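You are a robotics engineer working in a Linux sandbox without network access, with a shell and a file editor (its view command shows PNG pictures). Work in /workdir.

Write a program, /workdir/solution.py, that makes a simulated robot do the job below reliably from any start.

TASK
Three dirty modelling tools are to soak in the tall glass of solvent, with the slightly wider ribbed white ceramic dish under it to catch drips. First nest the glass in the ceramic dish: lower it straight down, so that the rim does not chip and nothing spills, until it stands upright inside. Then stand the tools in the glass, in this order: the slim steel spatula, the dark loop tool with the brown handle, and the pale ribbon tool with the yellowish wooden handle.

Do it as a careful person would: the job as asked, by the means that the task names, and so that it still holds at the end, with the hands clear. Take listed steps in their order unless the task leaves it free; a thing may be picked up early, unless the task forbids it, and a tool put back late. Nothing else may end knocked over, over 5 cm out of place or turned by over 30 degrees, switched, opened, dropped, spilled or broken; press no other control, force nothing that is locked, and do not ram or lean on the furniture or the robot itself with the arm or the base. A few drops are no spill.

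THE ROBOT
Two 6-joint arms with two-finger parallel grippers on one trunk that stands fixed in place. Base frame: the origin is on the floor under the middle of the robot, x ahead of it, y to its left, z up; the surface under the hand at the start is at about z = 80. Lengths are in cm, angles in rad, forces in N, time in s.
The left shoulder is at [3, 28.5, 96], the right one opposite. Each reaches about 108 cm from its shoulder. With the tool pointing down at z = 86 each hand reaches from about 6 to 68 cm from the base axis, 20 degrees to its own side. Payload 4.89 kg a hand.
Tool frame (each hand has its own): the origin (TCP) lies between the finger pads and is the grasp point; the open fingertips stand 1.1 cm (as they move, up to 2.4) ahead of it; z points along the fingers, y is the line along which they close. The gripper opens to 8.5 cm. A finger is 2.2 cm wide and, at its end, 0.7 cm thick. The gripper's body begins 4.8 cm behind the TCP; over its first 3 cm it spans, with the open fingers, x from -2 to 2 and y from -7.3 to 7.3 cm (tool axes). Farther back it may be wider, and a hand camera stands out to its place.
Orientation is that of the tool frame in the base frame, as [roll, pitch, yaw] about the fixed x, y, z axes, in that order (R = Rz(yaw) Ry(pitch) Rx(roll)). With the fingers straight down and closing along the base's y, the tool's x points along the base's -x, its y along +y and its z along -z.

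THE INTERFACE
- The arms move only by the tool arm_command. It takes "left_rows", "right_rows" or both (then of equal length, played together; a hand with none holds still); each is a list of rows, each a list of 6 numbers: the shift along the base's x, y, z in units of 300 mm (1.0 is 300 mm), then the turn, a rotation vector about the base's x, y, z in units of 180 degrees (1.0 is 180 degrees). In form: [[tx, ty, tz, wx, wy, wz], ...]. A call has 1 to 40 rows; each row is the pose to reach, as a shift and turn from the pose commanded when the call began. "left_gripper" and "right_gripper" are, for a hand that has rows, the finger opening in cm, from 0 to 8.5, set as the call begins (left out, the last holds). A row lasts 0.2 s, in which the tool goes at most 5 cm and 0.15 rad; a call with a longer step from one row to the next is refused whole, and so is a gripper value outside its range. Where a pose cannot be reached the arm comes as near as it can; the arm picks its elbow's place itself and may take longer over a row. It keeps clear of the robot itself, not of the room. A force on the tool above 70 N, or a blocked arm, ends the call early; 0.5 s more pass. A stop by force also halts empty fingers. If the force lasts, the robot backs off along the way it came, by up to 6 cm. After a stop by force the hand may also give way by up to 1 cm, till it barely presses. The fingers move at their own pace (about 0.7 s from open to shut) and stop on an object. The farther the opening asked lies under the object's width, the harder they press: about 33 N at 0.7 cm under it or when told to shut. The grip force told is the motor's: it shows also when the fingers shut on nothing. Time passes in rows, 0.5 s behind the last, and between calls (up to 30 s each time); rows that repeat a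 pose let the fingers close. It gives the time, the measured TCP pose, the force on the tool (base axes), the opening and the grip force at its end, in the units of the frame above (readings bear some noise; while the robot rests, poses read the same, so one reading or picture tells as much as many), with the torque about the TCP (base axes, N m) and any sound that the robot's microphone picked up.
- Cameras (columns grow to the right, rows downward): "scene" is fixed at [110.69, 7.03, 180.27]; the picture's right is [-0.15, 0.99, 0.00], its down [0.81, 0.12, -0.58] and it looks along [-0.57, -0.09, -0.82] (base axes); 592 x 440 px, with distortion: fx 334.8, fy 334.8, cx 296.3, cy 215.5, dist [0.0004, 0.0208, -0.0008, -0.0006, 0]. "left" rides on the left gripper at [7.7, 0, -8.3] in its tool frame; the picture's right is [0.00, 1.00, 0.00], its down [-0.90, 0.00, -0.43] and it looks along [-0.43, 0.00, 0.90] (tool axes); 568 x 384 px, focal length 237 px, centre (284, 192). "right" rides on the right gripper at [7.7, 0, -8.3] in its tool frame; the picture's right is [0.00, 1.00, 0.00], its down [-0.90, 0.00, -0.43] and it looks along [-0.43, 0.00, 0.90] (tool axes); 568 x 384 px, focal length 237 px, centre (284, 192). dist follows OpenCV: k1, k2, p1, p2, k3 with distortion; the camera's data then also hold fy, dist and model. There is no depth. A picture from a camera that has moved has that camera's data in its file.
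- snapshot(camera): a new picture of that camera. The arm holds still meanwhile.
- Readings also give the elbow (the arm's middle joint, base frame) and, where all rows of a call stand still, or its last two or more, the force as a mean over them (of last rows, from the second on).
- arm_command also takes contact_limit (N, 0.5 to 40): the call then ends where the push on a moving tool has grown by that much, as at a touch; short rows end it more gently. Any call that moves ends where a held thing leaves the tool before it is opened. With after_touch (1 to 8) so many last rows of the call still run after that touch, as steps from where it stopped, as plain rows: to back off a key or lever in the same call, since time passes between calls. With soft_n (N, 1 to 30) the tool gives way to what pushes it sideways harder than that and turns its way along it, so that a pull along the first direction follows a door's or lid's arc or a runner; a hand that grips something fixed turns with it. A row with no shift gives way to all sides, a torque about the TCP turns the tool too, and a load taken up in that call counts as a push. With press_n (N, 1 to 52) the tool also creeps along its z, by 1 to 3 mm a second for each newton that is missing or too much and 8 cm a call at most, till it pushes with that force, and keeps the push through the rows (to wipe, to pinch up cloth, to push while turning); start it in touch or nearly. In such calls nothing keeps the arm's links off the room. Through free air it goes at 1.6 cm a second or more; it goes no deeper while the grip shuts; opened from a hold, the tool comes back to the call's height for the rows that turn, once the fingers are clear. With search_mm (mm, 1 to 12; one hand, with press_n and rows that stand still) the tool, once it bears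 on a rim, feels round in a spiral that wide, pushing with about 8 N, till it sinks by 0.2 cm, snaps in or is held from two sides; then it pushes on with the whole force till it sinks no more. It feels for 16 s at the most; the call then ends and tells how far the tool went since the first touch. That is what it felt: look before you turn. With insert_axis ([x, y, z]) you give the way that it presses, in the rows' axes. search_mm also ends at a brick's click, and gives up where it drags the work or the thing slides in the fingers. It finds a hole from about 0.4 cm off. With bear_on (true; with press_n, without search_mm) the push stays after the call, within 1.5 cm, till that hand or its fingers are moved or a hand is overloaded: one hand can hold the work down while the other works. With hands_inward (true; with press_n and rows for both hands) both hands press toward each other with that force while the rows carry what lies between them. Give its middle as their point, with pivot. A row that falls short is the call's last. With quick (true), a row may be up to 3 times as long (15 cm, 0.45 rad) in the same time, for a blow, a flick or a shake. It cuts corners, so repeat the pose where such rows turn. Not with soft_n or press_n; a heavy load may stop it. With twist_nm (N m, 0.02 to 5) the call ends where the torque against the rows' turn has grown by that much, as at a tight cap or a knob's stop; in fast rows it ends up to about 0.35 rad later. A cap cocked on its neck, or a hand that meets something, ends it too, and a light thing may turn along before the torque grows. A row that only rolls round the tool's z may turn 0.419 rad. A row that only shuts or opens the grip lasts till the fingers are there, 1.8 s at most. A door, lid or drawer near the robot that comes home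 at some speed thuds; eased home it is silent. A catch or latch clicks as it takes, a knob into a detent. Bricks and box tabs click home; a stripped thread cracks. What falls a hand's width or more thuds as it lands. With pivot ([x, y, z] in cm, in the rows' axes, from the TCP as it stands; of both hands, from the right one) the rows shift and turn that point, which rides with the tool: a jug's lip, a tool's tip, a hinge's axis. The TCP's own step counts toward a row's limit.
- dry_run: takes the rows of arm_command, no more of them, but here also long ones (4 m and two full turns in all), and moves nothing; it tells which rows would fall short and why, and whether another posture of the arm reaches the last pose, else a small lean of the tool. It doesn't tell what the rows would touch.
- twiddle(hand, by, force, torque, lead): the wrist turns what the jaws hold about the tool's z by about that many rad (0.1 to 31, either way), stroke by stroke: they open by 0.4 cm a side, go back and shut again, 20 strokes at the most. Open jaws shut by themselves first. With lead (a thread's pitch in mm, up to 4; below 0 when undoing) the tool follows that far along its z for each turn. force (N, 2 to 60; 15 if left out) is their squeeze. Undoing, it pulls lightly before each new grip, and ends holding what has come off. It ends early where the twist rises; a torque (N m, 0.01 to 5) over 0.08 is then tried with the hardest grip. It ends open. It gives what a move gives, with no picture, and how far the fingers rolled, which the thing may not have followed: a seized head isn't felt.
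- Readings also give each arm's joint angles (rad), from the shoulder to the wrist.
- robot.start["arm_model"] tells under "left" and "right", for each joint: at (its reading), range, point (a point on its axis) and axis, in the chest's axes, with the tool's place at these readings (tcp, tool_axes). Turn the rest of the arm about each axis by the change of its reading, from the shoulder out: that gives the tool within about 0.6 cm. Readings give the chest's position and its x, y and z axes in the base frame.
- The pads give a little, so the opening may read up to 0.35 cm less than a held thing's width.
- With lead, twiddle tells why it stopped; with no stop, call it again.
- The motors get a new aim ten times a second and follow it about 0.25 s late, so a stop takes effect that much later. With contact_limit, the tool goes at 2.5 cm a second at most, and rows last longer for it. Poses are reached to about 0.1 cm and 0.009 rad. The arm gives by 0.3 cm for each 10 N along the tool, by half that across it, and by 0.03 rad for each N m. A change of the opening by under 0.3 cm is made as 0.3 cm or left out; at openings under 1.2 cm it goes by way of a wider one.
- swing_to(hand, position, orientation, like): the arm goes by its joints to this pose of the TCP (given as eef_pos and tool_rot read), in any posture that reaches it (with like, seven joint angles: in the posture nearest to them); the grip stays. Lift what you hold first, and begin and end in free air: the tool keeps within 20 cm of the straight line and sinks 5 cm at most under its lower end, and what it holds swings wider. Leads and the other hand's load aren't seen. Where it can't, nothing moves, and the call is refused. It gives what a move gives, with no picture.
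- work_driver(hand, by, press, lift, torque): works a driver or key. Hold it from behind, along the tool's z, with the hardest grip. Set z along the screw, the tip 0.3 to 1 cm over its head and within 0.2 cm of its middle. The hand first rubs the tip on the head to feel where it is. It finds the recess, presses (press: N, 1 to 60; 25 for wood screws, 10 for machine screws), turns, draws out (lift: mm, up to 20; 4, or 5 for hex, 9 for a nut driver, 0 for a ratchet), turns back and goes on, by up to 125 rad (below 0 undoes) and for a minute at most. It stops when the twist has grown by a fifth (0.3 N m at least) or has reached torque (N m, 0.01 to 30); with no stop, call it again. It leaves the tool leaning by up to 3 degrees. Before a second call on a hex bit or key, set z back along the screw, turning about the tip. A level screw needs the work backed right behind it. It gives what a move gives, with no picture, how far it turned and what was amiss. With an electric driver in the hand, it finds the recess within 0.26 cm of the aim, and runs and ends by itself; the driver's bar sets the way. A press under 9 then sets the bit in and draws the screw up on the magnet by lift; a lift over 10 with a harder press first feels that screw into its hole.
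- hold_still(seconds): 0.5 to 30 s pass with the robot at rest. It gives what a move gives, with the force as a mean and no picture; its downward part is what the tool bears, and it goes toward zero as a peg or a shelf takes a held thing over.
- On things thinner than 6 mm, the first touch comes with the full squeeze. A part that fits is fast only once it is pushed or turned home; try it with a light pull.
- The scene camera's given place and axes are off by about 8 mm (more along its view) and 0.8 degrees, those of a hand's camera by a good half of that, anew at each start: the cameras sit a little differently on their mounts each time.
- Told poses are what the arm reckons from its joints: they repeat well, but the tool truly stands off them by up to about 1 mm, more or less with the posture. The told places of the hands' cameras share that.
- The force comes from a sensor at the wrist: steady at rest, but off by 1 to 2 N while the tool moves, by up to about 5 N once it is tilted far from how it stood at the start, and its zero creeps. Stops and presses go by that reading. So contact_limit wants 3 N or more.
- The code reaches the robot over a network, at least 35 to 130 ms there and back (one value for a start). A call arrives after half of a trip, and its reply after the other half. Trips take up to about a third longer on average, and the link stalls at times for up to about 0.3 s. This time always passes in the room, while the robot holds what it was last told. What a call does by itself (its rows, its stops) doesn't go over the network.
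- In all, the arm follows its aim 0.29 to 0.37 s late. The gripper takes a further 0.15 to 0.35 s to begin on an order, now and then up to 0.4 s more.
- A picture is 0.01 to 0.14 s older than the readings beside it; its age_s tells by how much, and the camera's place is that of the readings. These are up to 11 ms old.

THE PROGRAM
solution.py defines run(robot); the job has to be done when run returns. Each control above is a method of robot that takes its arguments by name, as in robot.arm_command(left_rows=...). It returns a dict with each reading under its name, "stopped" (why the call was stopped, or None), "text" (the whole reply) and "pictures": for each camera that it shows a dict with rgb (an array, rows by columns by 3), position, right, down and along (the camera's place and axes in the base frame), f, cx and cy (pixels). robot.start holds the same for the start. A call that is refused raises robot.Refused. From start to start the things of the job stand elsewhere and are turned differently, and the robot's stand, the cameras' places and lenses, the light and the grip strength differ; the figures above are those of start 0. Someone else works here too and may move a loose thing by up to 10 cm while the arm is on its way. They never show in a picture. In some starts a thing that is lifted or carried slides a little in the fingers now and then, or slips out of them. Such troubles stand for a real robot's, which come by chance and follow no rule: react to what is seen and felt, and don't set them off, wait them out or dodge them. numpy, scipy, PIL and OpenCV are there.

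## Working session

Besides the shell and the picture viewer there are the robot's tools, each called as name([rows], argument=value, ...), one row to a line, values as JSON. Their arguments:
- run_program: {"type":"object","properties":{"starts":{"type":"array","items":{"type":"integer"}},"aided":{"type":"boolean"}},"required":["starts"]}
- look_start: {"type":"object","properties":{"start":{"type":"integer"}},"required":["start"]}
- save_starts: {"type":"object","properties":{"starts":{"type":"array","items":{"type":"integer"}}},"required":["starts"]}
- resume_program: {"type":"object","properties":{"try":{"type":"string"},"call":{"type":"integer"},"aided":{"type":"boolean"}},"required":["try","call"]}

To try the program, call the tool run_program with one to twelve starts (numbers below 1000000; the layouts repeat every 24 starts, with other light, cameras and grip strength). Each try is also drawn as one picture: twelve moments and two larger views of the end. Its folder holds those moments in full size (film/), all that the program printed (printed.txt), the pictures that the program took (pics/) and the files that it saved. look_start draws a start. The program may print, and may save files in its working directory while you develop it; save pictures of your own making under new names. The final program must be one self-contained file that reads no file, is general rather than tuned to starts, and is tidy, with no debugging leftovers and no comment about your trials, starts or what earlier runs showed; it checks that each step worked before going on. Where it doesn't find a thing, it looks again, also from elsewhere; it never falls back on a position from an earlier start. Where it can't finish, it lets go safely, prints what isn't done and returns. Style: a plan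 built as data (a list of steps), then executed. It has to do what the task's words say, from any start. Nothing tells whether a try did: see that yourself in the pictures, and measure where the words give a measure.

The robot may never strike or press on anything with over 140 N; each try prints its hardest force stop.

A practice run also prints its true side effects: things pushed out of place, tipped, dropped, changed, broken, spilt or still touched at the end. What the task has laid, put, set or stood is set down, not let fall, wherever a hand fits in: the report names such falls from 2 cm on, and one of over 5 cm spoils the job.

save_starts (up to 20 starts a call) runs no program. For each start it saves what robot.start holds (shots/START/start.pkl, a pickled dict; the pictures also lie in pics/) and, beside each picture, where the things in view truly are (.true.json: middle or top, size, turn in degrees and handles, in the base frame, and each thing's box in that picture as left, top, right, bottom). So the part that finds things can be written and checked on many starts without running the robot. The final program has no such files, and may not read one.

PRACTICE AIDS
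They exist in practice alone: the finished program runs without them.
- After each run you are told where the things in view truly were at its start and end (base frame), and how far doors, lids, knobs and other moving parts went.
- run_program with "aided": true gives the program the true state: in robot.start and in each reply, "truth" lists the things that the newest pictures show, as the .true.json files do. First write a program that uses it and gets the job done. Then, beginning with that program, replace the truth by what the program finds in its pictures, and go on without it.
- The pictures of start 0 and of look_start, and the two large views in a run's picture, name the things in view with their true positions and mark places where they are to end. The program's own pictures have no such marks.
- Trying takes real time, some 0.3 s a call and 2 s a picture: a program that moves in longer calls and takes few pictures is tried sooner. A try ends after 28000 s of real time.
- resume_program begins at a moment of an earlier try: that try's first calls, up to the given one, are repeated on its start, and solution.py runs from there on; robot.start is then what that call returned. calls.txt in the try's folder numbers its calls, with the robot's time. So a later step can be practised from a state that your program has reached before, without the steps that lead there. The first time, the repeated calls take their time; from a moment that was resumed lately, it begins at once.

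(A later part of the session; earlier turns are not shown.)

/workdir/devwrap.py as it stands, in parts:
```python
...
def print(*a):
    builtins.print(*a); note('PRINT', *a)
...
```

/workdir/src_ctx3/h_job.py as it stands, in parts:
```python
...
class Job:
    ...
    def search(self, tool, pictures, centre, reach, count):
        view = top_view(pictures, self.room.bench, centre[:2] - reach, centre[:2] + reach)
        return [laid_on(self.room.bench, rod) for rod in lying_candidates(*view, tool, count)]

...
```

```bash
cd /workdir && for s in 143 122 127 130; do echo "== $s"; grep -n "MOVED tall\|MOVED spirit\|plan_glass\|held_rim" runs/019_start$s/log.txt | cut -c1-150; done; sed -n '/plan_glass/,/look_into/p' runs/019_start143/log.txt | cut -c1-190 | tail -32
```

```text
== 143
9:  112  309   plan_glass  -> (GP(left 7.0 az -150 -150), [-0.04 -0.44  2.23  1.52  0.86  1.17], [ 0.86 -0.08  2.34  3.16  1.28  2.25]) 
26:  145  351       MOVED tall glass [29.8, 20.6, 88.7] 158.0 1 [81.2, 96.3]
29:  145  351     pic 37 call 81 left carry_glass/held_rim [29.76 20.55 88.24]
33:  145  351    held_rim  -> [0.09 0.06 8.03] 
35:  149  358       MOVED tall glass [30.4, 29.8, 92.8] 158.0 1 [85.2, 100.3]
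38:  149  359     pic 39 call 84 left carry_glass/held_rim [30.37 29.67 92.29]
42:  149  359    held_rim  -> [-0.56 -0.36  7.28] 
46:  171  381       MOVED tall glass [30.9, 30.2, 88.3] 158.0 0 [80.8, 95.8]
== 122
9:  113  298   plan_glass  -> (GP(right 7.0 az 119 135), [ 0.2  -0.    1.96  1.9   0.82  1.49], [ 0.6  -0.18  2.23  2.53  1.03  1.75]) 
26:  142  331       MOVED tall glass [35.5, -13.7, 88.7] -16.0 1 [81.2, 96.2]
29:  142  332     pic 37 call 81 right carry_glass/held_rim [ 35.49 -13.65  88.19]
33:  142  332    held_rim  -> [-0.06 -0.11  8.03] 
35:  147  339       MOVED tall glass [28.3, -19.0, 92.9] -16.0 0 [85.4, 100.4]
38:  147  340     pic 39 call 84 right carry_glass/held_rim [ 28.29 -18.98  92.4 ]
42:  147  340    held_rim  -> [0.02 0.04 7.9 ] 
46:  168  364       MOVED tall glass [28.3, -19.2, 88.3] -16.0 0 [80.8, 95.8]
== 127
9:  117  313   plan_glass  -> (GP(right 7.0 az 150 150), [0.57 0.24 1.71 2.   0.82 1.64], [ 0.05 -0.25  2.15  1.7   0.84  1.28]) 
26:  147  349       MOVED tall glass [32.4, -13.0, 88.7] 31.0 0 [81.2, 96.2]
29:  147  350     pic 37 call 81 right carry_glass/held_rim [ 32.38 -12.94  88.22]
33:  147  350    held_rim  -> [ 0.02 -0.13  8.06] 
35:  151  357       MOVED tall glass [33.3, -3.6, 92.8] 30.0 0 [85.3, 100.3]
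38:  151  357     pic 39 call 84 right carry_glass/held_rim [33.32 -3.6  92.29]
42:  151  358    held_rim  -> [0.15 0.41 8.53] 
46:  171  381       MOVED tall glass [33.3, -4.1, 88.3] 30.0 0 [80.8, 95.8]
== 130
9:  114  305   plan_glass  -> (GP(right 7.0 az 165 165), [0.5  0.27 1.72 2.2  0.84 1.89], [-0.81 -0.76  2.27  0.97  1.08  0.06]) 
26:  148  345       MOVED tall glass [31.4, 7.6, 88.8] 20.0 1 [81.2, 96.3]
29:  148  346     pic 37 call 82 right carry_glass/held_rim [31.44  7.65 88.23]
33:  148  346    held_rim  -> [ 0.17 -0.09  8.03] 
35:  152  351       MOVED tall glass [28.6, 16.6, 92.9] 20.0 0 [85.4, 100.4]
38:  152  352     pic 39 call 85 right carry_glass/held_rim [28.67 16.59 92.35]
42:  152  352    held_rim  -> [0.07 0.02 8.06] 
46:  170  373       MOVED tall glass [28.3, 16.6, 88.3] 20.0 0 [80.8, 95.8]
  129  326     pic 33 call 73 right take_glass [ 32.04 -13.61 105.7 ]
  129  326     fit_rim ['glass'] -> ([28.46 -0.28 94.9 ], 1.00) 
  129  326    sight ['glass'] -> True (array([28.46, -0.28, 94.9 ]), 'TRUE [28.5, -0.3, 87.5] yaw 162.0 tilt 0 z [80.0, 95.0]')
  133  329    feel  -> False (array([ 0.07, -0.05,  0.  ]), [3.2, 0.6, -1.1], 8.52)
  133  329     pic 34 call 75 right take_glass [ 32.04 -13.61 105.7 ]
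  133  329     fit_rim ['glass'] -> ([28.48 -0.27 94.9 ], 1.00) 
  133  329    sight ['glass'] -> True (array([28.48, -0.27, 94.9 ]), 'TRUE [28.5, -0.3, 87.5] yaw 162.0 tilt 0 z [80.0, 95.0]')
  135  333    grip  -> 6.09 
  140  342     pic 35 call 78 right carry_glass [ 24.03   9.96 106.81]
  140  342     fit_rim ['dish'] -> ([30.4  29.76 84.6 ], 0.83) 
  140  342    sight ['dish'] -> True (array([30.4 , 29.76, 84.6 ]), 'TRUE [30.5, 29.6, 82.3] yaw 91.0 tilt 0 z [80.0, 84.6]')
  145  351     pic 36 call 80 right carry_glass [ 24.04   9.96 106.81]
  145  351       MOVED tall glass [29.8, 20.6, 88.7] 158.0 1 [81.2, 96.3]
  145  351     fit_rim ['dish'] -> ([30.43 29.81 84.6 ], 0.79) 
  145  351    sight ['dish'] -> True (array([30.43, 29.81, 84.6 ]), 'TRUE [30.5, 29.6, 82.3] yaw 91.0 tilt 0 z [80.0, 84.6]')
  145  351     pic 37 call 81 left carry_glass/held_rim [29.76 20.55 88.24]
  145  351     fit_rim ['glass'] -> ([29.85 20.61 96.27], 0.58) [array([-0.04,  0.19]), array([0.64, 0.5 ])]
  145  351     fit_rim ['glass'] -> ([29.54 20.27 95.83], 0.41) [array([-0.04,  0.19]), array([0.01, 0.48])]
  145  351     fit_rim ['glass'] -> ([29.91 20.25 94.39], 0.08) [array([-0.03,  0.23]), array([0.01, 0.54])]
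  145  351    held_rim  -> [0.09 0.06 8.03] 
  149  358     pic 38 call 83 right carry_glass [ 24.04   9.96 106.81]
  149  358       MOVED tall glass [30.4, 29.8, 92.8] 158.0 1 [85.2, 100.3]
  149  358     fit_rim ['dish'] -> ([30.28 29.73 84.6 ], 0.40) 
  149  358    sight ['dish'] -> True (array([30.43, 29.81, 84.6 ]), 'TRUE [30.5, 29.6, 82.3] yaw 91.0 tilt 0 z [80.0, 84.6]')
  149  359     pic 39 call 84 left carry_glass/held_rim [30.37 29.67 92.29]
  149  359     fit_rim ['glass'] -> ([ 30.33  29.76 100.25], 0.45) [array([0.12, 0.06]), array([0.13, 0.31])]
  149  359     fit_rim ['glass'] -> ([29.81 29.31 99.57], 0.49) [array([0., 0.]), array([0.02, 0.38])]
  149  359     fit_rim ['glass'] -> ([30.46 29.91 98.  ], 0.13) [array([-0.01,  0.1 ]), array([-0.04,  0.42])]
  149  359    held_rim  -> [-0.56 -0.36  7.28] 
  157  369   feel  -> True (array([-0.05,  0.  ,  1.35]), [3.0, 0.2, -4.7], 6.03)
  160  371   grip  -> 8.52 
  171  381     pic 40 call 91 left look_into_glass [ 44.64  30.82 100.48]
```

```bash
cd /workdir && python - <<'E'
import re,glob,numpy as np
np.set_printoptions(precision=2,suppress=True)
for r in sorted(glob.glob('runs/019_*')+glob.glob('runs/016_*')+glob.glob('runs/015_*')):
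    L=open(r+'/log.txt').read().split('\n'); out=[]; on=False; sc=None; g=None
    for l in L:
        if ' pic ' in l: tag=l.split()[7]; on=tag in('carry_glass','locate','take_glass')
        m=re.search(r"fit_rim \['(\w+)'\] -> \(\[.*?\], ([\d.]+)\)",l)
        if m: sc=m.group(2)
        m=re.search(r"sight \['(\w+)'\] -> (\w+) \(array\(\[(.*?)\]\), 'TRUE \[(.*?)\]",l)
        if m and on:
            e=np.array(eval(m.group(3)))[:2]-np.array(eval(m.group(4)))[:2]
            if m.group(1)=='dish': out.append('%s %.2f(%s)'%(tag[0],np.linalg.norm(e),sc))
            elif tag=='take_glass': g='%.2f'%np.linalg.norm(e)
    print(r[5:],'glass',g,'dish',' '.join(out[:5]))
E
for r in runs/019_*; do echo "== $r"; grep "MOVED" $r/log.txt | grep -v "tall glass\|steel spat\|dark loop\|pale rib" | cut -c1-120 | head -5; done
```

```text
015_start0 glass 0.04 dish l 0.13(0.75) c 0.22(0.68) c 0.20(0.79) c 0.20(0.58) c 0.18(0.67)
015_start1 glass 0.04 dish l 0.05(0.81) c 0.18(0.76) c 0.17(0.77) c 0.17(0.42) c 0.17(0.45)
016_start11 glass 0.13 dish l 0.11(0.83) l 0.09(0.79) l 0.04(0.80) l 0.03(0.79) l 0.06(0.80)
016_start14 glass 0.13 dish l 0.14(0.92) c 0.01(0.84) c 0.04(0.92) c 0.04(0.46)
016_start19 glass 0.13 dish l 0.20(0.85) c 0.20(0.92) c 0.21(0.90) c 0.13(0.59)
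016_start4 glass 0.15 dish l 0.16(0.81) c 0.19(0.87) c 0.21(0.88) c 0.18(0.70)
019_start11 glass 0.04 dish l 0.14(0.85) c 0.19(0.77) c 0.25(0.83) c 0.25(0.66)
019_start122 glass 0.14 dish l 0.11(0.88) c 0.09(0.83) c 0.03(0.76) c 0.09(0.68)
019_start127 glass 0.16 dish l 0.09(0.85) c 0.20(0.81) c 0.18(0.80) c 0.13(0.68)
019_start130 glass 0.05 dish l 0.16(0.81) c 0.11(0.91) c 0.08(0.90) c 0.18(0.66)
019_start137 glass 0.06 dish l 0.16(0.91) c 0.18(0.84) c 0.07(0.87) c 0.14(0.63)
019_start143 glass 0.04 dish l 0.05(0.91) c 0.19(0.83) c 0.22(0.79) c 0.22(0.40)
019_start19 glass 0.06 dish l 0.10(0.86) c 0.16(0.92) c 0.08(0.89) c 0.26(0.79)
019_start4 glass 0.09 dish l 0.09(0.81) c 0.10(0.90) c 0.12(0.88) c 0.16(0.68)
== runs/019_start11
== runs/019_start122
== runs/019_start127
== runs/019_start130
== runs/019_start137
== runs/019_start143
== runs/019_start19
== runs/019_start4
```

```bash
cd /workdir && wc -l src/*.py devwrap.py && cat src/a_head.py src/b_arm.py
```

```text
    75 src/a_head.py
   196 src/b_arm.py
   133 src/c_cam.py
    81 src/d_ring.py
   133 src/e_map.py
   359 src/f_tool.py
   427 src/g_plan.py
   518 src/h_job.py
    75 devwrap.py
  1997 total
"""Nest the tall glass in the ribbed dish, then stand three modelling tools in the glass.

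Lengths are in cm, angles in rad, all in the robot's base frame unless said otherwise.
"""
import contextlib
import functools
import itertools
from dataclasses import dataclass, replace

import cv2
import numpy as np
from scipy import ndimage, optimize
from scipy.spatial.transform import Rotation, Slerp

HANDS = ("left", "right")
UP = np.array([0.0, 0.0, 1.0])
TABLE_Z = 80.0


class Failed(Exception):
    """An attempt did not work out; the message says how."""


# ---------------------------------------------------------------- geometry

def unit(v):
    v = np.asarray(v, float)
    return v / np.linalg.norm(v, axis=-1, keepdims=True)


def turn(rotvec):
    return Rotation.from_rotvec(rotvec).as_matrix()


def rotvec(R):
    return Rotation.from_matrix(R).as_rotvec()


def heading(azimuth):
    return np.array([np.cos(azimuth), np.sin(azimuth), 0.0])


def leaning(azimuth, lean=0.0):
    """Hand orientation with the camera toward azimuth and the fingers leaning that way too."""
    z = heading(azimuth) * np.sin(lean) - UP * np.cos(lean)
    x = heading(azimuth) * np.cos(lean) + UP * np.sin(lean)
    return np.column_stack([x, np.cross(z, x), z])


def aimed(z, toward):
    """Orientations with the third axis along z and the first as near as can be to toward."""
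    z = unit(z)
    x = unit(toward - z * np.sum(toward * z, axis=-1, keepdims=True))
    return np.stack([x, np.cross(z, x), np.broadcast_to(z, x.shape)], axis=-1)


def other(hand):
    return HANDS[1 - HANDS.index(hand)]


def level_grid(low, high, cell, z=0.0):
    x, y = np.meshgrid(np.arange(low[0], high[0], cell), np.arange(low[1], high[1], cell), indexing="ij")
    return np.stack([x, y, np.full_like(x, z)], axis=-1)


def climb(score, start, steps, rounds=4):
    """Coarse-to-fine search for the best of a score that takes a batch of vectors."""
    best = np.array(start, float)
    offsets = np.array(list(itertools.product(*[(0, -1, 1, -2, 2) if s else (0,) for s in steps]))) * steps
    for _ in range(rounds):
        best = best + offsets[np.argmax(score(best + offsets))]
        offsets = offsets / 2
    return best


# ---------------------------------------------------------------- the robot's body

TIP_Z = 2.4          # how far the nearly shut fingertips stand ahead of the TCP
PAD_HALF = 1.1       # half a finger's width
FULL_OPEN = 8.5


def chain(a, b, radius, count):
    """Balls (x, y, z, radius) in a row from a to b."""
    return np.column_stack([np.linspace(a, b, count), np.full(count, radius)])


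def fingertip_z(opening):
    return TIP_Z - 1.3 * (opening / FULL_OPEN) ** 2.6


def finger_balls(opening):
    """The two fingers' last links as balls in the tool frame."""
    tip = fingertip_z(opening)
    return np.vstack([chain([x, side * (opening / 2 + 0.6), tip - 0.6],
                            [x, side * (opening / 2 + 0.6), tip - 3.6], 0.65, 4)
                      for side in (-1, 1) for x in (-0.5, 0.5)])


def gripper_balls(opening):
    """Knuckles, body, camera and cable box as balls in the tool frame."""
    tip = fingertip_z(opening)
    parts = [chain([0, 0, -7], [0, 0, -9], 2.6, 2), chain([0, 0, -12], [0, 0, -21], 4.0, 5),
             chain([4.5, 0, -12], [8.1, 0, -9.9], 1.9, 3),
             chain([-4.2, -0.7, -9.6], [-4.2, 0.7, -9.6], 1.5, 2),
             chain([-4.2, -0.7, -11.2], [-4.2, 0.7, -11.2], 1.5, 2)]
    for side in (-1, 1):
        root = [0, side * (opening / 2 + 1.0), tip - 4.9]
        knee = [0, side * (opening / 2 + 2.4), tip - 5.0]
        elbow = [0, side * (5.5 + 0.11 * opening), -6.6 - 0.25 * opening]
        parts += [chain(knee, elbow, 1.3, 4), chain(root, [0, side * 1.5, -7.5], 1.6, 3),
                  chain(elbow, [0, side * 3.0, -8.8], 1.5, 2)]
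    return np.vstack(parts)


def hand_balls(opening, margin=0.0):
    return padded(np.vstack([finger_balls(opening), gripper_balls(opening)]), margin)


def padded(balls, margin):
    return balls + [0, 0, 0, margin]


TRUNK = np.vstack([chain([-12.3, 0, 80], [-12.3, 0, 150], 7.5, 12), [[-6, 0, 158, 11]],      # the post and its head
                   chain([6, -42, 84], [6, -42, 98], 7.0, 2), chain([6, 42, 84], [6, 42, 98], 7.0, 2)])


class Arm:
    """Kinematics of one arm, kept to the elbow-up posture and away from singular ones."""

    JOINTS = [0, 1, 3, 4, 5, 6]

    def __init__(self, start, hand):
        model = start["arm_model"][hand]
        chest, axes = np.array(start["chest position"]), np.array(start["chest axes"])
        self.rest = np.array(model["at"])[self.JOINTS]
        self.points = np.array(model["point"])[self.JOINTS] @ axes + chest
        self.axes = unit(np.array(model["axis"])[self.JOINTS] @ axes)
        self.tcp = np.array(model["tcp"]) @ axes + chest
        self.tool = Rotation.from_matrix((np.array(model["tool_axes"]) @ axes).T).as_matrix()
        self.low, self.high = (np.array(model["range"])[self.JOINTS] + [0.06, -0.06]).T
        self.low[[2, 4]], self.high[4] = (0.3, 0.35), np.pi - 0.35
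        self.cross = [np.cross(np.eye(3), axis) for axis in self.axes]
        _, shoulder, elbow, wrist1, wrist2, flange = self.points
        inward = unit(wrist2 - wrist1)
        wrist3 = flange - 10.0 * self.tool[:, 2]
        self.links = {
            1: chain(shoulder + inward, elbow + 14.0 * inward, np.r_[7.0, np.full(7, 6.0), 7.0], 9),
            2: np.vstack([chain(elbow, wrist1, 5.0, 8), chain(elbow, elbow + 13.0 * inward, 6.5, 3)]),
            3: chain(wrist1 - 1.5 * inward, wrist2, 5.2, 4),
            4: np.vstack([chain(wrist2 - 0.15 * (wrist3 - wrist2), wrist3, 5.2, 3),
                          chain(wrist3 - 1.5 * self.tool[:, 2], flange - 4.0 * self.tool[:, 2], 4.8, 3)])}

    def frames(self, q):
        """Each link's turn and shift from its rest place, for joint angles q (n by 6)."""
        R, t, frames = np.eye(3)[None], np.zeros((1, 3)), []
        for angle, K, point in zip((np.atleast_2d(q) - self.rest).T, self.cross, self.points):
            joint = np.eye(3) + np.sin(angle)[:, None, None] * K + (1 - np.cos(angle))[:, None, None] * (K @ K)
            t = t + (R @ (point - joint @ point)[..., None])[..., 0]
            R = R @ joint
            frames.append((R, t))
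        return frames

    def poses(self, q):
        R, t = self.frames(q)[-1]
        return R @ self.tcp + t, R @ self.tool

    def balls(self, q, on_hand):
        """Centres (n by m by 3) and radii of the links' balls, then of those that ride on the hand."""
        frames = self.frames(q)
        riding = np.column_stack([on_hand[:, :3] @ self.tool.T + self.tcp, on_hand[:, 3]])
        parts = [*self.links.items(), (5, riding)]
        centres = [b[:, :3] @ frames[i][0].transpose(0, 2, 1) + frames[i][1][:, None] for i, b in parts]
        return np.concatenate(centres, axis=1), np.concatenate([b[:, 3] for _, b in parts])

    def solve(self, p, R, seed=None):
        """Joint angles for a batch of hand poses, and which of them are within reach."""
        p, R = np.atleast_2d(p), np.reshape(R, (-1, 3, 3))
        q = np.tile(self.rest if seed is None else seed, (len(p), 1))
        for _ in range(40):
            frames = self.frames(q)
            at = frames[-1][0] @ self.tcp + frames[-1][1]
            error = np.hstack([p - at, 30 * rotvec(R @ (frames[-1][0] @ self.tool).transpose(0, 2, 1))])
            miss = np.linalg.norm(error, axis=1)
            if miss.max() < 0.01:
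                break
            J = np.stack([np.hstack([np.cross(F @ axis, at - F @ point - t), 30 * F @ axis])
                          for (F, t), axis, point in zip(frames, self.axes, self.points)], axis=2)
            step = np.linalg.solve(J.transpose(0, 2, 1) @ J + np.eye(6), J.transpose(0, 2, 1) @ error[..., None])[..., 0]
            q += step * (0.35 / np.maximum(0.35, np.abs(step).max(axis=1, keepdims=True)))
            q[:, :5] = np.clip(q[:, :5], self.low[:5], self.high[:5])
        q[:, 5] = (q[:, 5] + np.pi) % (2 * np.pi) - np.pi
        return q, (miss < 0.05) & (q[:, 5] > self.low[5]) & (q[:, 5] < self.high[5])


def straight(a, b, spacing=0.5):
    """Hand poses along the straight way from pose a to pose b."""
    w = rotvec(b[1] @ a[1].T)
    count = 2 + int(max(np.linalg.norm(b[0] - a[0]), 30 * np.linalg.norm(w)) / spacing)
    share = np.linspace(0, 1, count)[:, None]
    return a[0] + share * (b[0] - a[0]), turn(share * w) @ a[1]


def joint_line(corners, spacing=0.02):
    return np.vstack([np.linspace(a, b, 2 + int(np.abs(b - a).max() / spacing))
                      for a, b in zip(corners, corners[1:])])


class Body:
    """Moves the real arms and keeps their newest readings."""

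    def __init__(self, robot):
        self.robot = robot
        self.now = robot.start
        self.arms = {hand: Arm(robot.start, hand) for hand in HANDS}

    def pose(self, hand):
        return (np.array(self.now[f"{hand}_eef_pos"]),
                Rotation.from_euler("xyz", self.now[f"{hand}_tool_rot"]).as_matrix())

    def joints(self, hand):
        return np.array(self.now[f"{hand}_joint angles"])[Arm.JOINTS]

    def opening(self, hand):
        return self.now[f"{hand}_grip_width"]

    def command(self, hand, rows, **options):
        try:
            self.now = self.robot.arm_command(**{f"{hand}_rows": np.asarray(rows).tolist()}, **options)
        except self.robot.Refused as refusal:
            raise Failed(f"the {hand} arm refused a move: {refusal}") from None
        return self.now["stopped"]

    def follow(self, hand, path, step=4.0, ease=True, **options):
        """Play dense hand poses at up to step cm a row; tell why the arm stopped early, if it did."""
        p, R = path
        turns = np.linalg.norm(rotvec(R[1:] @ R[:-1].transpose(0, 2, 1)), axis=1)
        cost = np.r_[0, np.cumsum(np.maximum(np.linalg.norm(np.diff(p, axis=0), axis=1), 33 * turns) + 1e-9)]
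        rows = max(1, int(np.ceil(cost[-1] / step)))
        paces = np.ones(rows)
        if ease:
            paces = np.r_[0.3, 0.7, paces[2:], 0.7, 0.3]
        marks = np.cumsum(paces) / paces.sum() * cost[-1]
        spots = np.column_stack([np.interp(marks, cost, p[:, k]) for k in range(3)])
        attitudes = Slerp(cost, Rotation.from_matrix(R))(np.minimum(marks, cost[-1])).as_matrix()
        while len(spots):
            p0, R0 = self.pose(hand)
            turned = rotvec(attitudes[:40] @ R0.T)
            count = max(1, int(np.sum(np.cumsum(np.linalg.norm(turned, axis=1) > 2.8) == 0)))
            stopped = self.command(hand, np.hstack([(spots[:count] - p0) / 30, turned[:count] / np.pi]), **options)
            if stopped:
                return stopped
            p1, R1 = self.pose(hand)
            if np.linalg.norm(p1 - spots[count - 1]) + 15 * np.linalg.norm(rotvec(R1 @ attitudes[count - 1].T)) > 1.5:
                return "the arm fell short of its aim"
            spots, attitudes = spots[count:], attitudes[count:]
        return None

    def move(self, hand, p, R=None, step=4.0, **options):
        here = self.pose(hand)
        return self.follow(hand, straight(here, (np.asarray(p, float), here[1] if R is None else R)), step, **options)

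    def feel(self, hand, p, R=None, step=0.2, force=3.5):
        """Creep toward a pose; tell whether something was touched on the way."""
        return self.move(hand, p, R, step, ease=False, contact_limit=force) is not None

    def grip(self, hand, opening):
        self.command(hand, np.zeros((7, 6)), **{f"{hand}_gripper": float(opening)})
        return self.opening(hand)
```

```bash
cd /workdir && cat src/h_job.py
```

```text
# ---------------------------------------------------------------- the job

# Passes of a hand over the bench: from, to, pictures, the camera's side (degrees), the fingers' slant in x and y.
SURVEY = {
    "right": (((66, -10, 125), (54, -10, 125), 3, 50, (0.9, 0.5)),
              ((82, -22, 125), (58, -22, 125), 4, 70, (0.6, 1.0)),
              ((66, -42, 119), (56, -42, 119), 2, 125, (0.25, -0.1)),
              ((40, -28, 118), (32, -42, 118), 2, 180, (0, 0)),
              ((33, -20, 118), (40, -6, 118), 2, 180, (0, 0))),
    "left": (((32, 40, 118), (40, 28, 118), 2, 180, (0, 0)),
             ((33, 18, 118), (40, 6, 118), 2, 180, (0, 0)),
             ((58, 4, 124), (58, 22, 124), 3, -50, (0.9, -0.3)),
             ((70, 24, 122), (84, 24, 122), 3, -60, (0.55, -0.6)),
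             ((88, 32, 125), (66, 32, 125), 4, -75, (0.4, -1.0)),
             ((66, 44, 119), (52, 44, 119), 3, 235, (0.25, 0.1)))}
PARKING = {"left": (38.0, 50.0, 120.0), "right": (38.0, -50.0, 120.0)}
WORK_AREA = (20.0, -50.0), (116.0, 60.0)
STANDING_SEEN = 0.45
GLASS_WIDTHS, GLASS_SQUEEZE = (5.7, 6.7), 5.2


def ring(centre, radius):
    return centre + radius * SPOKES[::12]


def slanting(side, elevation):
    """A dislike for view directions that are not from this side and height, and for those that cast a shadow."""
    wish = unit(side * [1, 1, 0]) * np.cos(elevation) + UP * np.sin(elevation)
    return lambda directions: (2.5 * np.linalg.norm(directions - wish, axis=1) + 4 * np.abs(directions[:, 2] - wish[2])
                               + 25 * np.maximum(directions[:, 2] - 0.9, 0))


def afresh(dislike, target, earlier):
    """A dislike for view directions that also shuns those of earlier pictures."""
    taken = [unit(picture.position - target) for picture in earlier]
    return lambda directions: dislike(directions) + sum(
        8 * np.maximum(0.6 - np.linalg.norm(directions - direction, axis=1), 0) for direction in taken)


class Job:
    """The steps of the job, and what they learn along the way."""

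    def __init__(self, robot):
        self.robot, self.body = robot, Body(robot)
        self.room = Room(self.body)
        self.cameras = {hand: Camera() for hand in HANDS}
        self.parked = {hand: self.body.arms[hand].solve(np.array(PARKING[hand]), leaning(np.pi))[0][0] for hand in HANDS}
        self.surveyed = []        # the survey's pictures
        self.cloud = None         # the surface points that they show
        self.last_seen = {}       # tool: its rod where it lay when last seen, or where it left the hand
        self.missed = []          # hand poses at which a grasp came to nothing

    # ---- moving and looking

    def check(self, stopped):
        if stopped:
            raise Failed(stopped)

    def go(self, hand, goal, load=None, low=False):
        """Take a hand to a posture by a clear way; a load (a rod in the hand's frame) may be kept low."""
        on_hand = hand_balls(self.body.opening(hand), 2.0)
        if self.room.bench is None:
            path = self.body.arms[hand].poses(joint_line([self.body.joints(hand), goal]))
        elif load is None:
            path = self.room.route(hand, goal, on_hand)
        else:
            on_hand = np.vstack([on_hand, padded(load.balls(), 2.2)])
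            path = self.room.route(hand, goal, on_hand, load.middle if low else None)
        self.check(self.body.follow(hand, path, 4.0 if load is None else 2.5))

    def go_to_pose(self, hand, pose, load=None, low=False):
        q, reached = self.body.arms[hand].solve(*pose)
        if not reached[0]:
            raise Failed(f"the {hand} arm cannot reach {np.round(pose[0])}")
        self.go(hand, q[0], load, low)

    def park(self, hand):
        if travel(self.body.joints(hand), self.parked[hand]) > 2:
            self.go(hand, self.parked[hand])
        if self.body.opening(hand) < FULL_OPEN - 0.5:
            self.body.grip(hand, FULL_OPEN)

    def look(self, hand):
        balls = [np.column_stack([centres[0], radii]) for centres, radii in (
            self.body.arms[h].balls(self.body.joints(h), hand_balls(self.body.opening(h))) for h in HANDS)]
        return Picture(self.cameras[hand], self.robot.snapshot(camera=hand)["pictures"][hand], np.vstack(balls))

    def best_view(self, hand, points, distances, dislike, other_postures):
        """The cost and posture of the best view of the points; dislike rates the directions toward the camera."""
        views = [(np.inf, None)]
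        for distance in distances:
            q, directions = self.room.viewpoints(hand, points, distance, other_postures)
            costs = dislike(directions) + strain(q) / 3 + travel(q, self.body.joints(hand)) / 120 + distance / 8
            views += zip(costs + self.room.crowding(hand, q, other_postures), q)
        return min(views, key=lambda view: view[0])

    def watch(self, hand, points, distances, dislike, other_postures=None):
        """Bring a hand's camera to where it sees the points while the other arm goes through these postures."""
        postures = np.vstack([self.body.joints(other(hand)), *([] if other_postures is None else other_postures)])
        _, posture = self.best_view(hand, points, distances, dislike, postures)
        if posture is None:
            raise Failed(f"the {hand} camera finds no clear view")
        self.go(hand, posture)

    def photograph(self, points, distances, dislike, earlier=()):
        """A picture of the points, by whichever hand suits, from another side than the earlier ones."""
        dislike = afresh(dislike, np.mean(points, axis=0), earlier)
        views = {hand: self.best_view(hand, points, distances, dislike, self.parked[other(hand)]) for hand in HANDS}
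        hand = min(HANDS, key=lambda h: views[h][0])
        if views[hand][1] is None:
            raise Failed(f"no camera can get a view of {np.round(np.mean(points, axis=0))}")
        self.park(other(hand))
        if self.body.opening(hand) < FULL_OPEN - 0.5:
            self.park(hand)
        self.go(hand, views[hand][1])
        return self.look(hand)

    def look_round(self, points, distances, sides, elevation=1.0):
        """Pictures of the points from each of these sides, as far as they can be had."""
        pictures = []
        for side in sides:
            with contextlib.suppress(Failed):
                pictures.append(self.photograph(points, distances, slanting(side, elevation), pictures))
        return pictures

    def against_table(self, rim):
        """A dislike for directions that do not show a rim at a slant with the bare table behind it."""
        def dislike(directions):
            behind = ring(rim, 4.5) - (directions * (rim[2] - TABLE_Z) / directions[:, 2:])[:, None]
            bare = self.room.bench.covers(behind) & (self.room.bench.height(behind) < TABLE_Z + 0.3)
            return 5 * np.abs(directions[:, 2] - 0.85) + 4 * (1 - bare.mean(axis=1))
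        return dislike

    # ---- surveying

    def survey_pictures(self):
        pictures, shift = [], self.room.random.uniform(-1.5, 1.5, 3) * [1, 1, 0]
        self.park("left")
        for hand, passes in SURVEY.items():
            for first, last, count, side, slant in passes:
                for p in np.linspace(first, last, count) + shift:
                    self.go_to_pose(hand, (p, aimed([*slant, -1], heading(np.radians(side)))))
                    pictures.append(self.look(hand))
            self.park(hand)
        return pictures

    def survey(self):
        """Calibrate the cameras, find the glass and the dish, and map the bench."""
        pictures = self.survey_pictures()
        calibrate(pictures, list(self.cameras.values()))
        balance_colours(pictures, list(self.cameras.values()))
        for vessel in GLASS, DISH:
            rim = find_rim(pictures, vessel, TABLE_Z + vessel.height)
            if rim is None:
                raise Failed(f"the {vessel.name} is nowhere to be seen")
            self.room.rims[vessel] = rim
        self.surveyed, self.cloud = pictures, surface_points(pictures)
        self.map_bench()

    def map_bench(self):
        """Map the bench without the glass and the dish, whose places are kept apart."""
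        for rim in self.room.rims.values():
            self.cloud = self.cloud[np.linalg.norm(self.cloud[:, :2] - rim[:2], axis=1) > DISH.radius + 2.5]
        self.room.bench = Bench(self.cloud)

    # ---- the glass and the dish

    def sight(self, vessel, pictures, reach=13.0):
        """Take the vessel's place from these pictures, if they show it near where it was."""
        known = self.room.rims[vessel]
        rim = find_rim(pictures, vessel, known[2], known, (reach, reach))
        if rim is not None:
            self.room.rims[vessel] = rim
            return True
        rim, score = fit_rim(pictures, vessel, known)
        return score > 0.7 * RIM_SEEN and np.linalg.norm(rim - known) < 0.4

    def locate(self, vessel):
        """Look for a vessel from one side after another, in ever wider bounds."""
        pictures = []
        for reach in 13.0, 13.0, 20.0, 35.0, 50.0:
            known = self.room.rims[vessel]
            pictures.append(self.photograph(ring(known, 5), (22 + reach / 2,), self.against_table(known), pictures))
            if self.sight(vessel, pictures, reach):
                return
        raise Failed(f"the {vessel.name} is nowhere to be seen")

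    def confirm(self, vessel, watcher, tolerance):
        """Make sure by the watching hand's camera that the vessel still stands about where it did."""
        known, pictures = self.room.rims[vessel], [self.look(watcher)]
        while not self.sight(vessel, pictures):
            if len(pictures) == 3:
                raise Failed(f"the {vessel.name} is not where it was")
            self.watch(watcher, ring(known, 5), (28, 36), afresh(self.against_table(known), known, pictures))
            pictures.append(self.look(watcher))
        if np.linalg.norm(self.room.rims[vessel] - known) > tolerance:
            raise Failed(f"the {vessel.name} has been moved")
        return pictures

    def nest_glass(self):
        rims = self.room.rims
        self.locate(DISH)
        self.locate(GLASS)
        self.map_bench()
        if np.linalg.norm((rims[GLASS] - rims[DISH])[:2]) > DISH.radius - GLASS.radius:
            self.move_glass(*self.plan_glass())
        self.check_nested(self.look_into_glass())

    def plan_glass(self):
        """The best way for the glass that the other hand can watch, with that hand's postures at pick and dish."""
        glass, dish = self.room.rims[GLASS], self.room.rims[DISH]
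        lifted = dish + UP * (GLASS.height + 1)
        for plan in glass_plans(self.room, self.parked, self.missed):
            watcher = other(plan.hand)
            at_glass, at_dish = (self.body.arms[plan.hand].solve(*map(np.array, zip(*poses)))[0]
                                 for poses in plan.way(glass, dish))
            _, dish_view = self.best_view(watcher, np.vstack([ring(dish, 5), ring(lifted, 3.5)]), (28, 34, 42),
                                          self.against_table(lifted), np.vstack([at_glass, at_dish]))
            if dish_view is not None:
                _, glass_view = self.best_view(watcher, ring(glass, 5), (26, 32, 40), self.against_table(glass),
                                               joint_line([self.parked[plan.hand], *at_glass[:2]], 0.3))
                if glass_view is not None:
                    return plan, glass_view, dish_view
        raise Failed("found no way to carry the glass to the dish")

    def move_glass(self, plan, glass_view, dish_view):
        self.missed.append(plan.at(self.room.rims[GLASS], plan.pick))
        self.park(plan.hand)
        self.go(other(plan.hand), glass_view)
        self.take_glass(plan)
        try:
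            self.go(other(plan.hand), dish_view)
            self.carry_glass(plan)
        finally:
            self.set_down_glass(plan)

    def take_glass(self, plan):
        """Slide the open hand round the glass, looking again at each stage, and grip it."""
        hand, watcher, rims = plan.hand, other(plan.hand), self.room.rims
        start = plan.clear_of(rims[GLASS], plan.pick)
        self.go_to_pose(hand, start)
        try:
            for share, tolerance in (0.7, 1.5), (0.0, 0.8):
                self.confirm(GLASS, watcher, tolerance)
                p, R = plan.at(rims[GLASS], plan.pick)
                if self.body.feel(hand, p + share * (plan.clear_of(p, R)[0] - p), R, step=0.45):
                    raise Failed("the hand met something on its way round the glass")
            self.confirm(GLASS, watcher, 0.8)
            if not GLASS_WIDTHS[0] < self.body.grip(hand, GLASS_SQUEEZE) < GLASS_WIDTHS[1]:
                raise Failed("the fingers did not close on the glass")
        except Failed:
            self.body.grip(hand, FULL_OPEN)
            self.body.move(hand, *start, step=1.5)
            raise

    def carry_glass(self, plan):
        """Bring the held glass low over the table to the dish, then over its rim until it hangs over the middle."""
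        hand, watcher, rims = plan.hand, other(plan.hand), self.room.rims
        self.confirm(DISH, watcher, 2.0)
        glass = rims[GLASS]
        way = [self.body.pose(hand), plan.at(glass, plan.pick, CARRY_HEIGHT), plan.beside(glass, rims[DISH], CARRY_HEIGHT)]
        self.check(self.body.follow(hand, through(way), 1.2))
        rim = self.held_rim(plan, self.confirm(DISH, watcher, 1.0))
        way = [self.body.pose(hand), plan.beside(glass, rims[DISH], OVER_DISH + GLASS.height - plan.height - rim[2])]
        way.append((np.r_[rims[DISH][:2] - rim[:2], way[1][0][2]], plan.place))
        self.check(self.body.follow(hand, through(way), 1.0))
        rim = self.held_rim(plan, self.confirm(DISH, watcher, 1.0))
        self.check(self.body.move(hand, np.r_[rims[DISH][:2] - rim[:2], self.body.pose(hand)[0][2]], step=0.3))

    def held_rim(self, plan, pictures):
        """Where the held glass's rim is, from the hand."""
        p = self.body.pose(plan.hand)[0]
        pictures = pictures + [self.look(plan.hand)]
        fits = [fit_rim(pictures, GLASS, p + UP * (GLASS.height - plan.height - slid), True) for slid in (0, 1, 2)]
        rim, score = max(fits, key=lambda fit: fit[1])
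        if score < 0.6 * RIM_SEEN or np.linalg.norm((rim - p)[:2]) > 1.0:
            raise Failed("the glass does not hang upright in the hand")
        return rim - p

    def set_down_glass(self, plan):
        """Lower the glass straight down until it stands, let go and draw the hand back."""
        hand = plan.hand
        p, R = self.body.pose(hand)
        if self.body.opening(hand) > GLASS_WIDTHS[0]:
            self.body.feel(hand, plan.at(p, R, -0.5)[0], step=0.2)
        self.body.grip(hand, FULL_OPEN)
        p = self.body.pose(hand)[0]
        in_dish = np.linalg.norm((p - self.room.rims[DISH])[:2]) < DISH.radius
        self.room.rims[GLASS] = np.r_[p[:2], TABLE_Z + GLASS.height + DISH.floor * in_dish]
        self.body.move(hand, *plan.clear_of(p, R, p[2] - TABLE_Z - plan.height), step=1.0)

    def look_into_glass(self):
        rim = self.room.rims[GLASS]
        sides = np.roll(SPOKES, self.room.random.integers(len(SPOKES)), axis=0)[::10]
        pictures = self.look_round(np.vstack([ring(rim, 3.5), rim - UP * 12]), (24, 30), sides, 0.75)
        if len(pictures) < 2 or not (self.sight(GLASS, pictures) and self.sight(DISH, pictures)):
            raise Failed("the glass and the dish are not to be seen where they were")
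        return pictures

    def check_nested(self, pictures):
        rims = self.room.rims
        rim, _ = fit_rim(pictures, GLASS, rims[GLASS], True)
        if np.linalg.norm((rim - rims[DISH])[:2]) > 1.4 or abs(rim[2] - TABLE_Z - DISH.floor - GLASS.height) > 0.7:
            raise Failed("the glass does not stand upright in the dish")

    # ---- finding a tool

    def examine(self, guess):
        """Look closely at a likely place from three sides, and fit the tool to what is there or near by."""
        tool, side = guess.tool, np.cross(UP, guess.axis)
        points = guess.at(np.array([0, 0.5, 1]) * tool.length) + UP * 0.5
        pictures = self.look_round(points, (21, 26, 32), (side, -guess.axis, -side))
        if len(pictures) < 2:
            return replace(guess, score=0.0)
        rods = [guess, *distinct(spotted(pictures, self.room.bench, tool, guess.middle, 13.0), 3)]
        return max((refined(pictures, rod) for rod in rods), key=self.merit)

    def merit(self, rod):
        """How sure a match is; 1 is sure enough. It counts for more where the survey showed nothing like it."""
        nearest = sorted(self.surveyed, key=lambda picture: np.linalg.norm(picture.position - rod.middle))
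        showing = [picture for picture in nearest if picture.sample(picture.grey, rod.at(np.arange(12)))[1].all()
                   and self.room.bench.in_sight(picture.position, rod.middle[None] + UP).all()][:4]
        before = fit_rod(showing, rod, np.cross(UP, rod.axis), 4.0, (0, 0.1, 0, 0, 0)).score if showing else rod.score
        return (rod.score + 0.8 * max(0.0, 0.7 * rod.score - before)) / rod.tool.sure

    def guesses(self, tool):
        """Likely places of a tool: where it was last and round there, then by the survey, then by a new one."""
        def overview(pictures, count):
            view = top_view(pictures, bench, *WORK_AREA)
            return [laid_on(bench, rod) for rod in lying_candidates(*view, tool, count, True)]

        bench = self.room.bench
        if tool not in self.last_seen:
            self.last_seen[tool] = overview(self.surveyed, 1)[0]
        last = laid_on(bench, self.last_seen[tool])
        yield last
        pictures = self.look_round(ring(last.middle + UP * 3, 4), (34, 42), SPOKES[::16])
        rods = distinct(spotted(pictures, bench, tool, last.middle, 24.0), 8)
        yield from sorted(rods, key=self.merit, reverse=True)[:3]
        yield from overview(self.surveyed, 3)
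        yield from sorted(overview(self.survey_pictures(), 12), key=self.merit, reverse=True)[:4]

    def find_tool(self, tool):
        for guess in self.guesses(tool):
            rod = self.examine(guess)
            merit = self.merit(rod)
            if merit > 0.75 and (merit < 1 or np.linalg.norm(rod.middle - guess.middle) > 4):
                rod = self.examine(rod)
            if self.merit(rod) >= 1:
                self.last_seen[tool] = rod
                return rod
        raise Failed(f"the {tool.name} is nowhere to be seen")

    # ---- standing a tool in the glass

    def stand_tool(self, tool):
        if self.left_at_glass(tool) and self.stands(tool):
            return
        self.bring(plan_grasp(self.room, self.find_tool(tool), self.parked, self.missed))
        if not self.stands(tool):
            raise Failed(f"the {tool.name} is not to be seen in the glass")

    def left_at_glass(self, tool):
        return tool in self.last_seen and np.linalg.norm((self.last_seen[tool].middle - self.room.rims[GLASS])[:2]) < 8

    def stands(self, tool):
        """Whether the tool is seen in the nested glass along with the earlier ones; their places are kept."""
        pictures = self.look_into_glass()
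        self.check_nested(pictures)
        rim = self.room.rims[GLASS]
        rods = standing_in(pictures, rim, [*self.room.standing, tool])
        if min(rod.score for rod in rods.values()) < STANDING_SEEN:
            return False
        self.room.standing = {tool: replace(rod, butt=rod.butt - rim) for tool, rod in rods.items()}
        return True

    def bring(self, grasp):
        """Take a tool from where it lies into the glass; if that cannot be done, lay it on the table."""
        hand, tool = grasp.hand, grasp.rod.tool
        self.park(other(hand))
        held = self.pick_up(grasp)
        try:
            self.check(self.body.follow(hand, through(grasp.lift(*self.body.pose(hand))), 1.0))
            if grasp.makeshift:
                raise Failed(f"the {tool.name} has to be laid out for a better grip")
            self.carry_tool(hand, held)
            self.insert(hand, held)
        except Failed:
            self.last_seen[tool] = held.carried(*self.body.pose(hand))
            if self.holds(hand, tool):
                self.lay_down(hand, held)
            raise

    def holds(self, hand, tool):
        return tool.widths[0] < self.body.opening(hand) < tool.widths[1]

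    def pick_up(self, grasp):
        """Close in on a lying tool, looking again at each stage; give the tool as the hand then holds it."""
        hand, tool, seen = grasp.hand, grasp.rod.tool, grasp.rod.score
        self.go_to_pose(hand, grasp.approach[0])
        self.body.grip(hand, grasp.opening)
        try:
            for stage in 1, 2:
                rod = fit_rod([self.look(hand)], grasp.rod, np.cross(UP, grasp.rod.axis), grasp.grip,
                              (0.15, 0.15, 0, 0.02, 0))
                if rod.score < 0.45 * seen and not grasp.makeshift:
                    raise Failed(f"the {tool.name} is no longer where it was")
                if rod.score > 0.6 * seen:
                    grasp = replace(grasp, rod=rod)
                if self.body.feel(hand, *grasp.approach[stage], step=0.45) and stage == 1:
                    raise Failed(f"the hand met something on its way to the {tool.name}")
            self.body.feel(hand, grasp.pose[0] - UP * 1.2, step=0.12)
            self.body.grip(hand, 0.0)
            if not self.holds(hand, tool):
                raise Failed(f"the fingers did not close on the {tool.name}")
        except Failed:
            self.missed.append(grasp.pose)
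            self.body.grip(hand, grasp.opening)
            self.body.follow(hand, through([self.body.pose(hand), *grasp.approach[1::-1]]), 1.5)
            raise
        return grasp.held(*self.body.pose(hand))

    def carry_tool(self, hand, held):
        """Bring the tool low to the table by the glass, then raise it over the glass in the other hand's view."""
        watcher, room = other(hand), self.room
        plan = plan_insertion(room, hand, held, self.parked[watcher])
        postures = self.body.arms[hand].solve(plan.p + np.outer([0, plan.hover], UP), [plan.R] * 2)[0]
        if halt := plan_laying(room, hand, held, self.parked, postures[1]):
            self.go_to_pose(hand, halt, held, low=True)
        rim, side = room.rims[GLASS], plan.R[:, 1]
        backdrop = self.against_table(rim + UP * 8)
        with contextlib.suppress(Failed):
            self.watch(watcher, np.vstack([ring(rim, 3), rim + UP * 14]), (24, 29, 36),
                       lambda directions: backdrop(directions) - 3 * np.abs(directions @ side),
                       np.vstack([postures, joint_line([self.body.joints(hand), postures[1]], 0.4)]))
        self.sight(GLASS, [self.look(watcher)])
        self.hover(hand, held)

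    def hover(self, hand, held, blocked=()):
        """Take the held tool to the top of its way into the glass; the other arm makes room if need be."""
        try:
            plan = plan_insertion(self.room, hand, held, None, blocked)
        except Failed:
            self.park(other(hand))
            plan = plan_insertion(self.room, hand, held, None, blocked)
        self.go_to_pose(hand, plan.pose(plan.hover), held)
        return plan

    def insert(self, hand, held):
        """Lower the held tool into the glass until it stands on the floor, and let it go."""
        watcher, tool, blocked = other(hand), held.tool, []
        for _ in range(4):
            pictures = [self.look(hand), self.look(watcher)]
            if not self.holds(hand, tool):
                raise Failed(f"the {tool.name} has slipped out of the hand")
            held = in_fingers(pictures, held, (PAD_CORNER - held.butt) @ held.axis, *self.body.pose(hand))
            if not self.sight(GLASS, pictures):
                self.confirm(GLASS, watcher, np.inf)
            plan = self.hover(hand, held, blocked)
            lowest = max(plan.least, -1.2)
            if not self.body.feel(hand, *plan.pose(max(lowest, 0) + 1.5), step=0.45):
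                self.body.feel(hand, *plan.pose(lowest), step=0.12)
            self.last_seen[tool] = held.carried(*self.body.pose(hand))
            done = not self.holds(hand, tool) or self.body.pose(hand)[0][2] - plan.p[2] < max(lowest + 0.5, 1.7)
            if done:
                self.body.grip(hand, tool.release)
            self.check(self.body.move(hand, *plan.pose(plan.hover), step=1.0))
            if done:
                return
            blocked.append(self.last_seen[tool].tip)
        raise Failed(f"the {tool.name} does not go down into the glass")

    def lay_down(self, hand, held):
        """Put a held tool down on the bare table, or else on whatever is under it, and let it go."""
        with contextlib.suppress(Failed):
            self.park(other(hand))
            if place := plan_laying(self.room, hand, held, self.parked):
                self.go_to_pose(hand, place, held, low=True)
        if self.holds(hand, held.tool):
            self.body.feel(hand, np.r_[self.body.pose(hand)[0][:2], TABLE_Z], step=0.25)
        self.last_seen[held.tool] = held.carried(*self.body.pose(hand))
        self.body.grip(hand, TOOL_OPENING)
        self.body.move(hand, self.body.pose(hand)[0] + UP * 6, step=1.5)

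    # ---- finishing

    def withdraw(self):
        for hand in HANDS:
            self.park(hand)


PLAN = [
    ("survey the bench", Job.survey, (), 2),
    ("nest the glass in the dish", Job.nest_glass, (), 5),
    ("stand the steel spatula in the glass", Job.stand_tool, (SPATULA,), 6),
    ("stand the dark loop tool in the glass", Job.stand_tool, (LOOP_TOOL,), 6),
    ("stand the pale ribbon tool in the glass", Job.stand_tool, (RIBBON_TOOL,), 6),
    ("take the hands clear", Job.withdraw, (), 2),
]


def run(robot):
    job = Job(robot)
    for index, (aim, step, arguments, attempts) in enumerate(PLAN):
        for _ in range(attempts):
            try:
                step(job, *arguments)
                break
            except Failed as trouble:
                print(f"Trying to {aim}: {trouble}.")
        else:
            with contextlib.suppress(Failed):
                job.withdraw()
            print("Not done: " + "; ".join(entry[0] for entry in PLAN[index:]) + ".")
            return
    print("Done: the glass stands in the dish with the three tools in it.")
```

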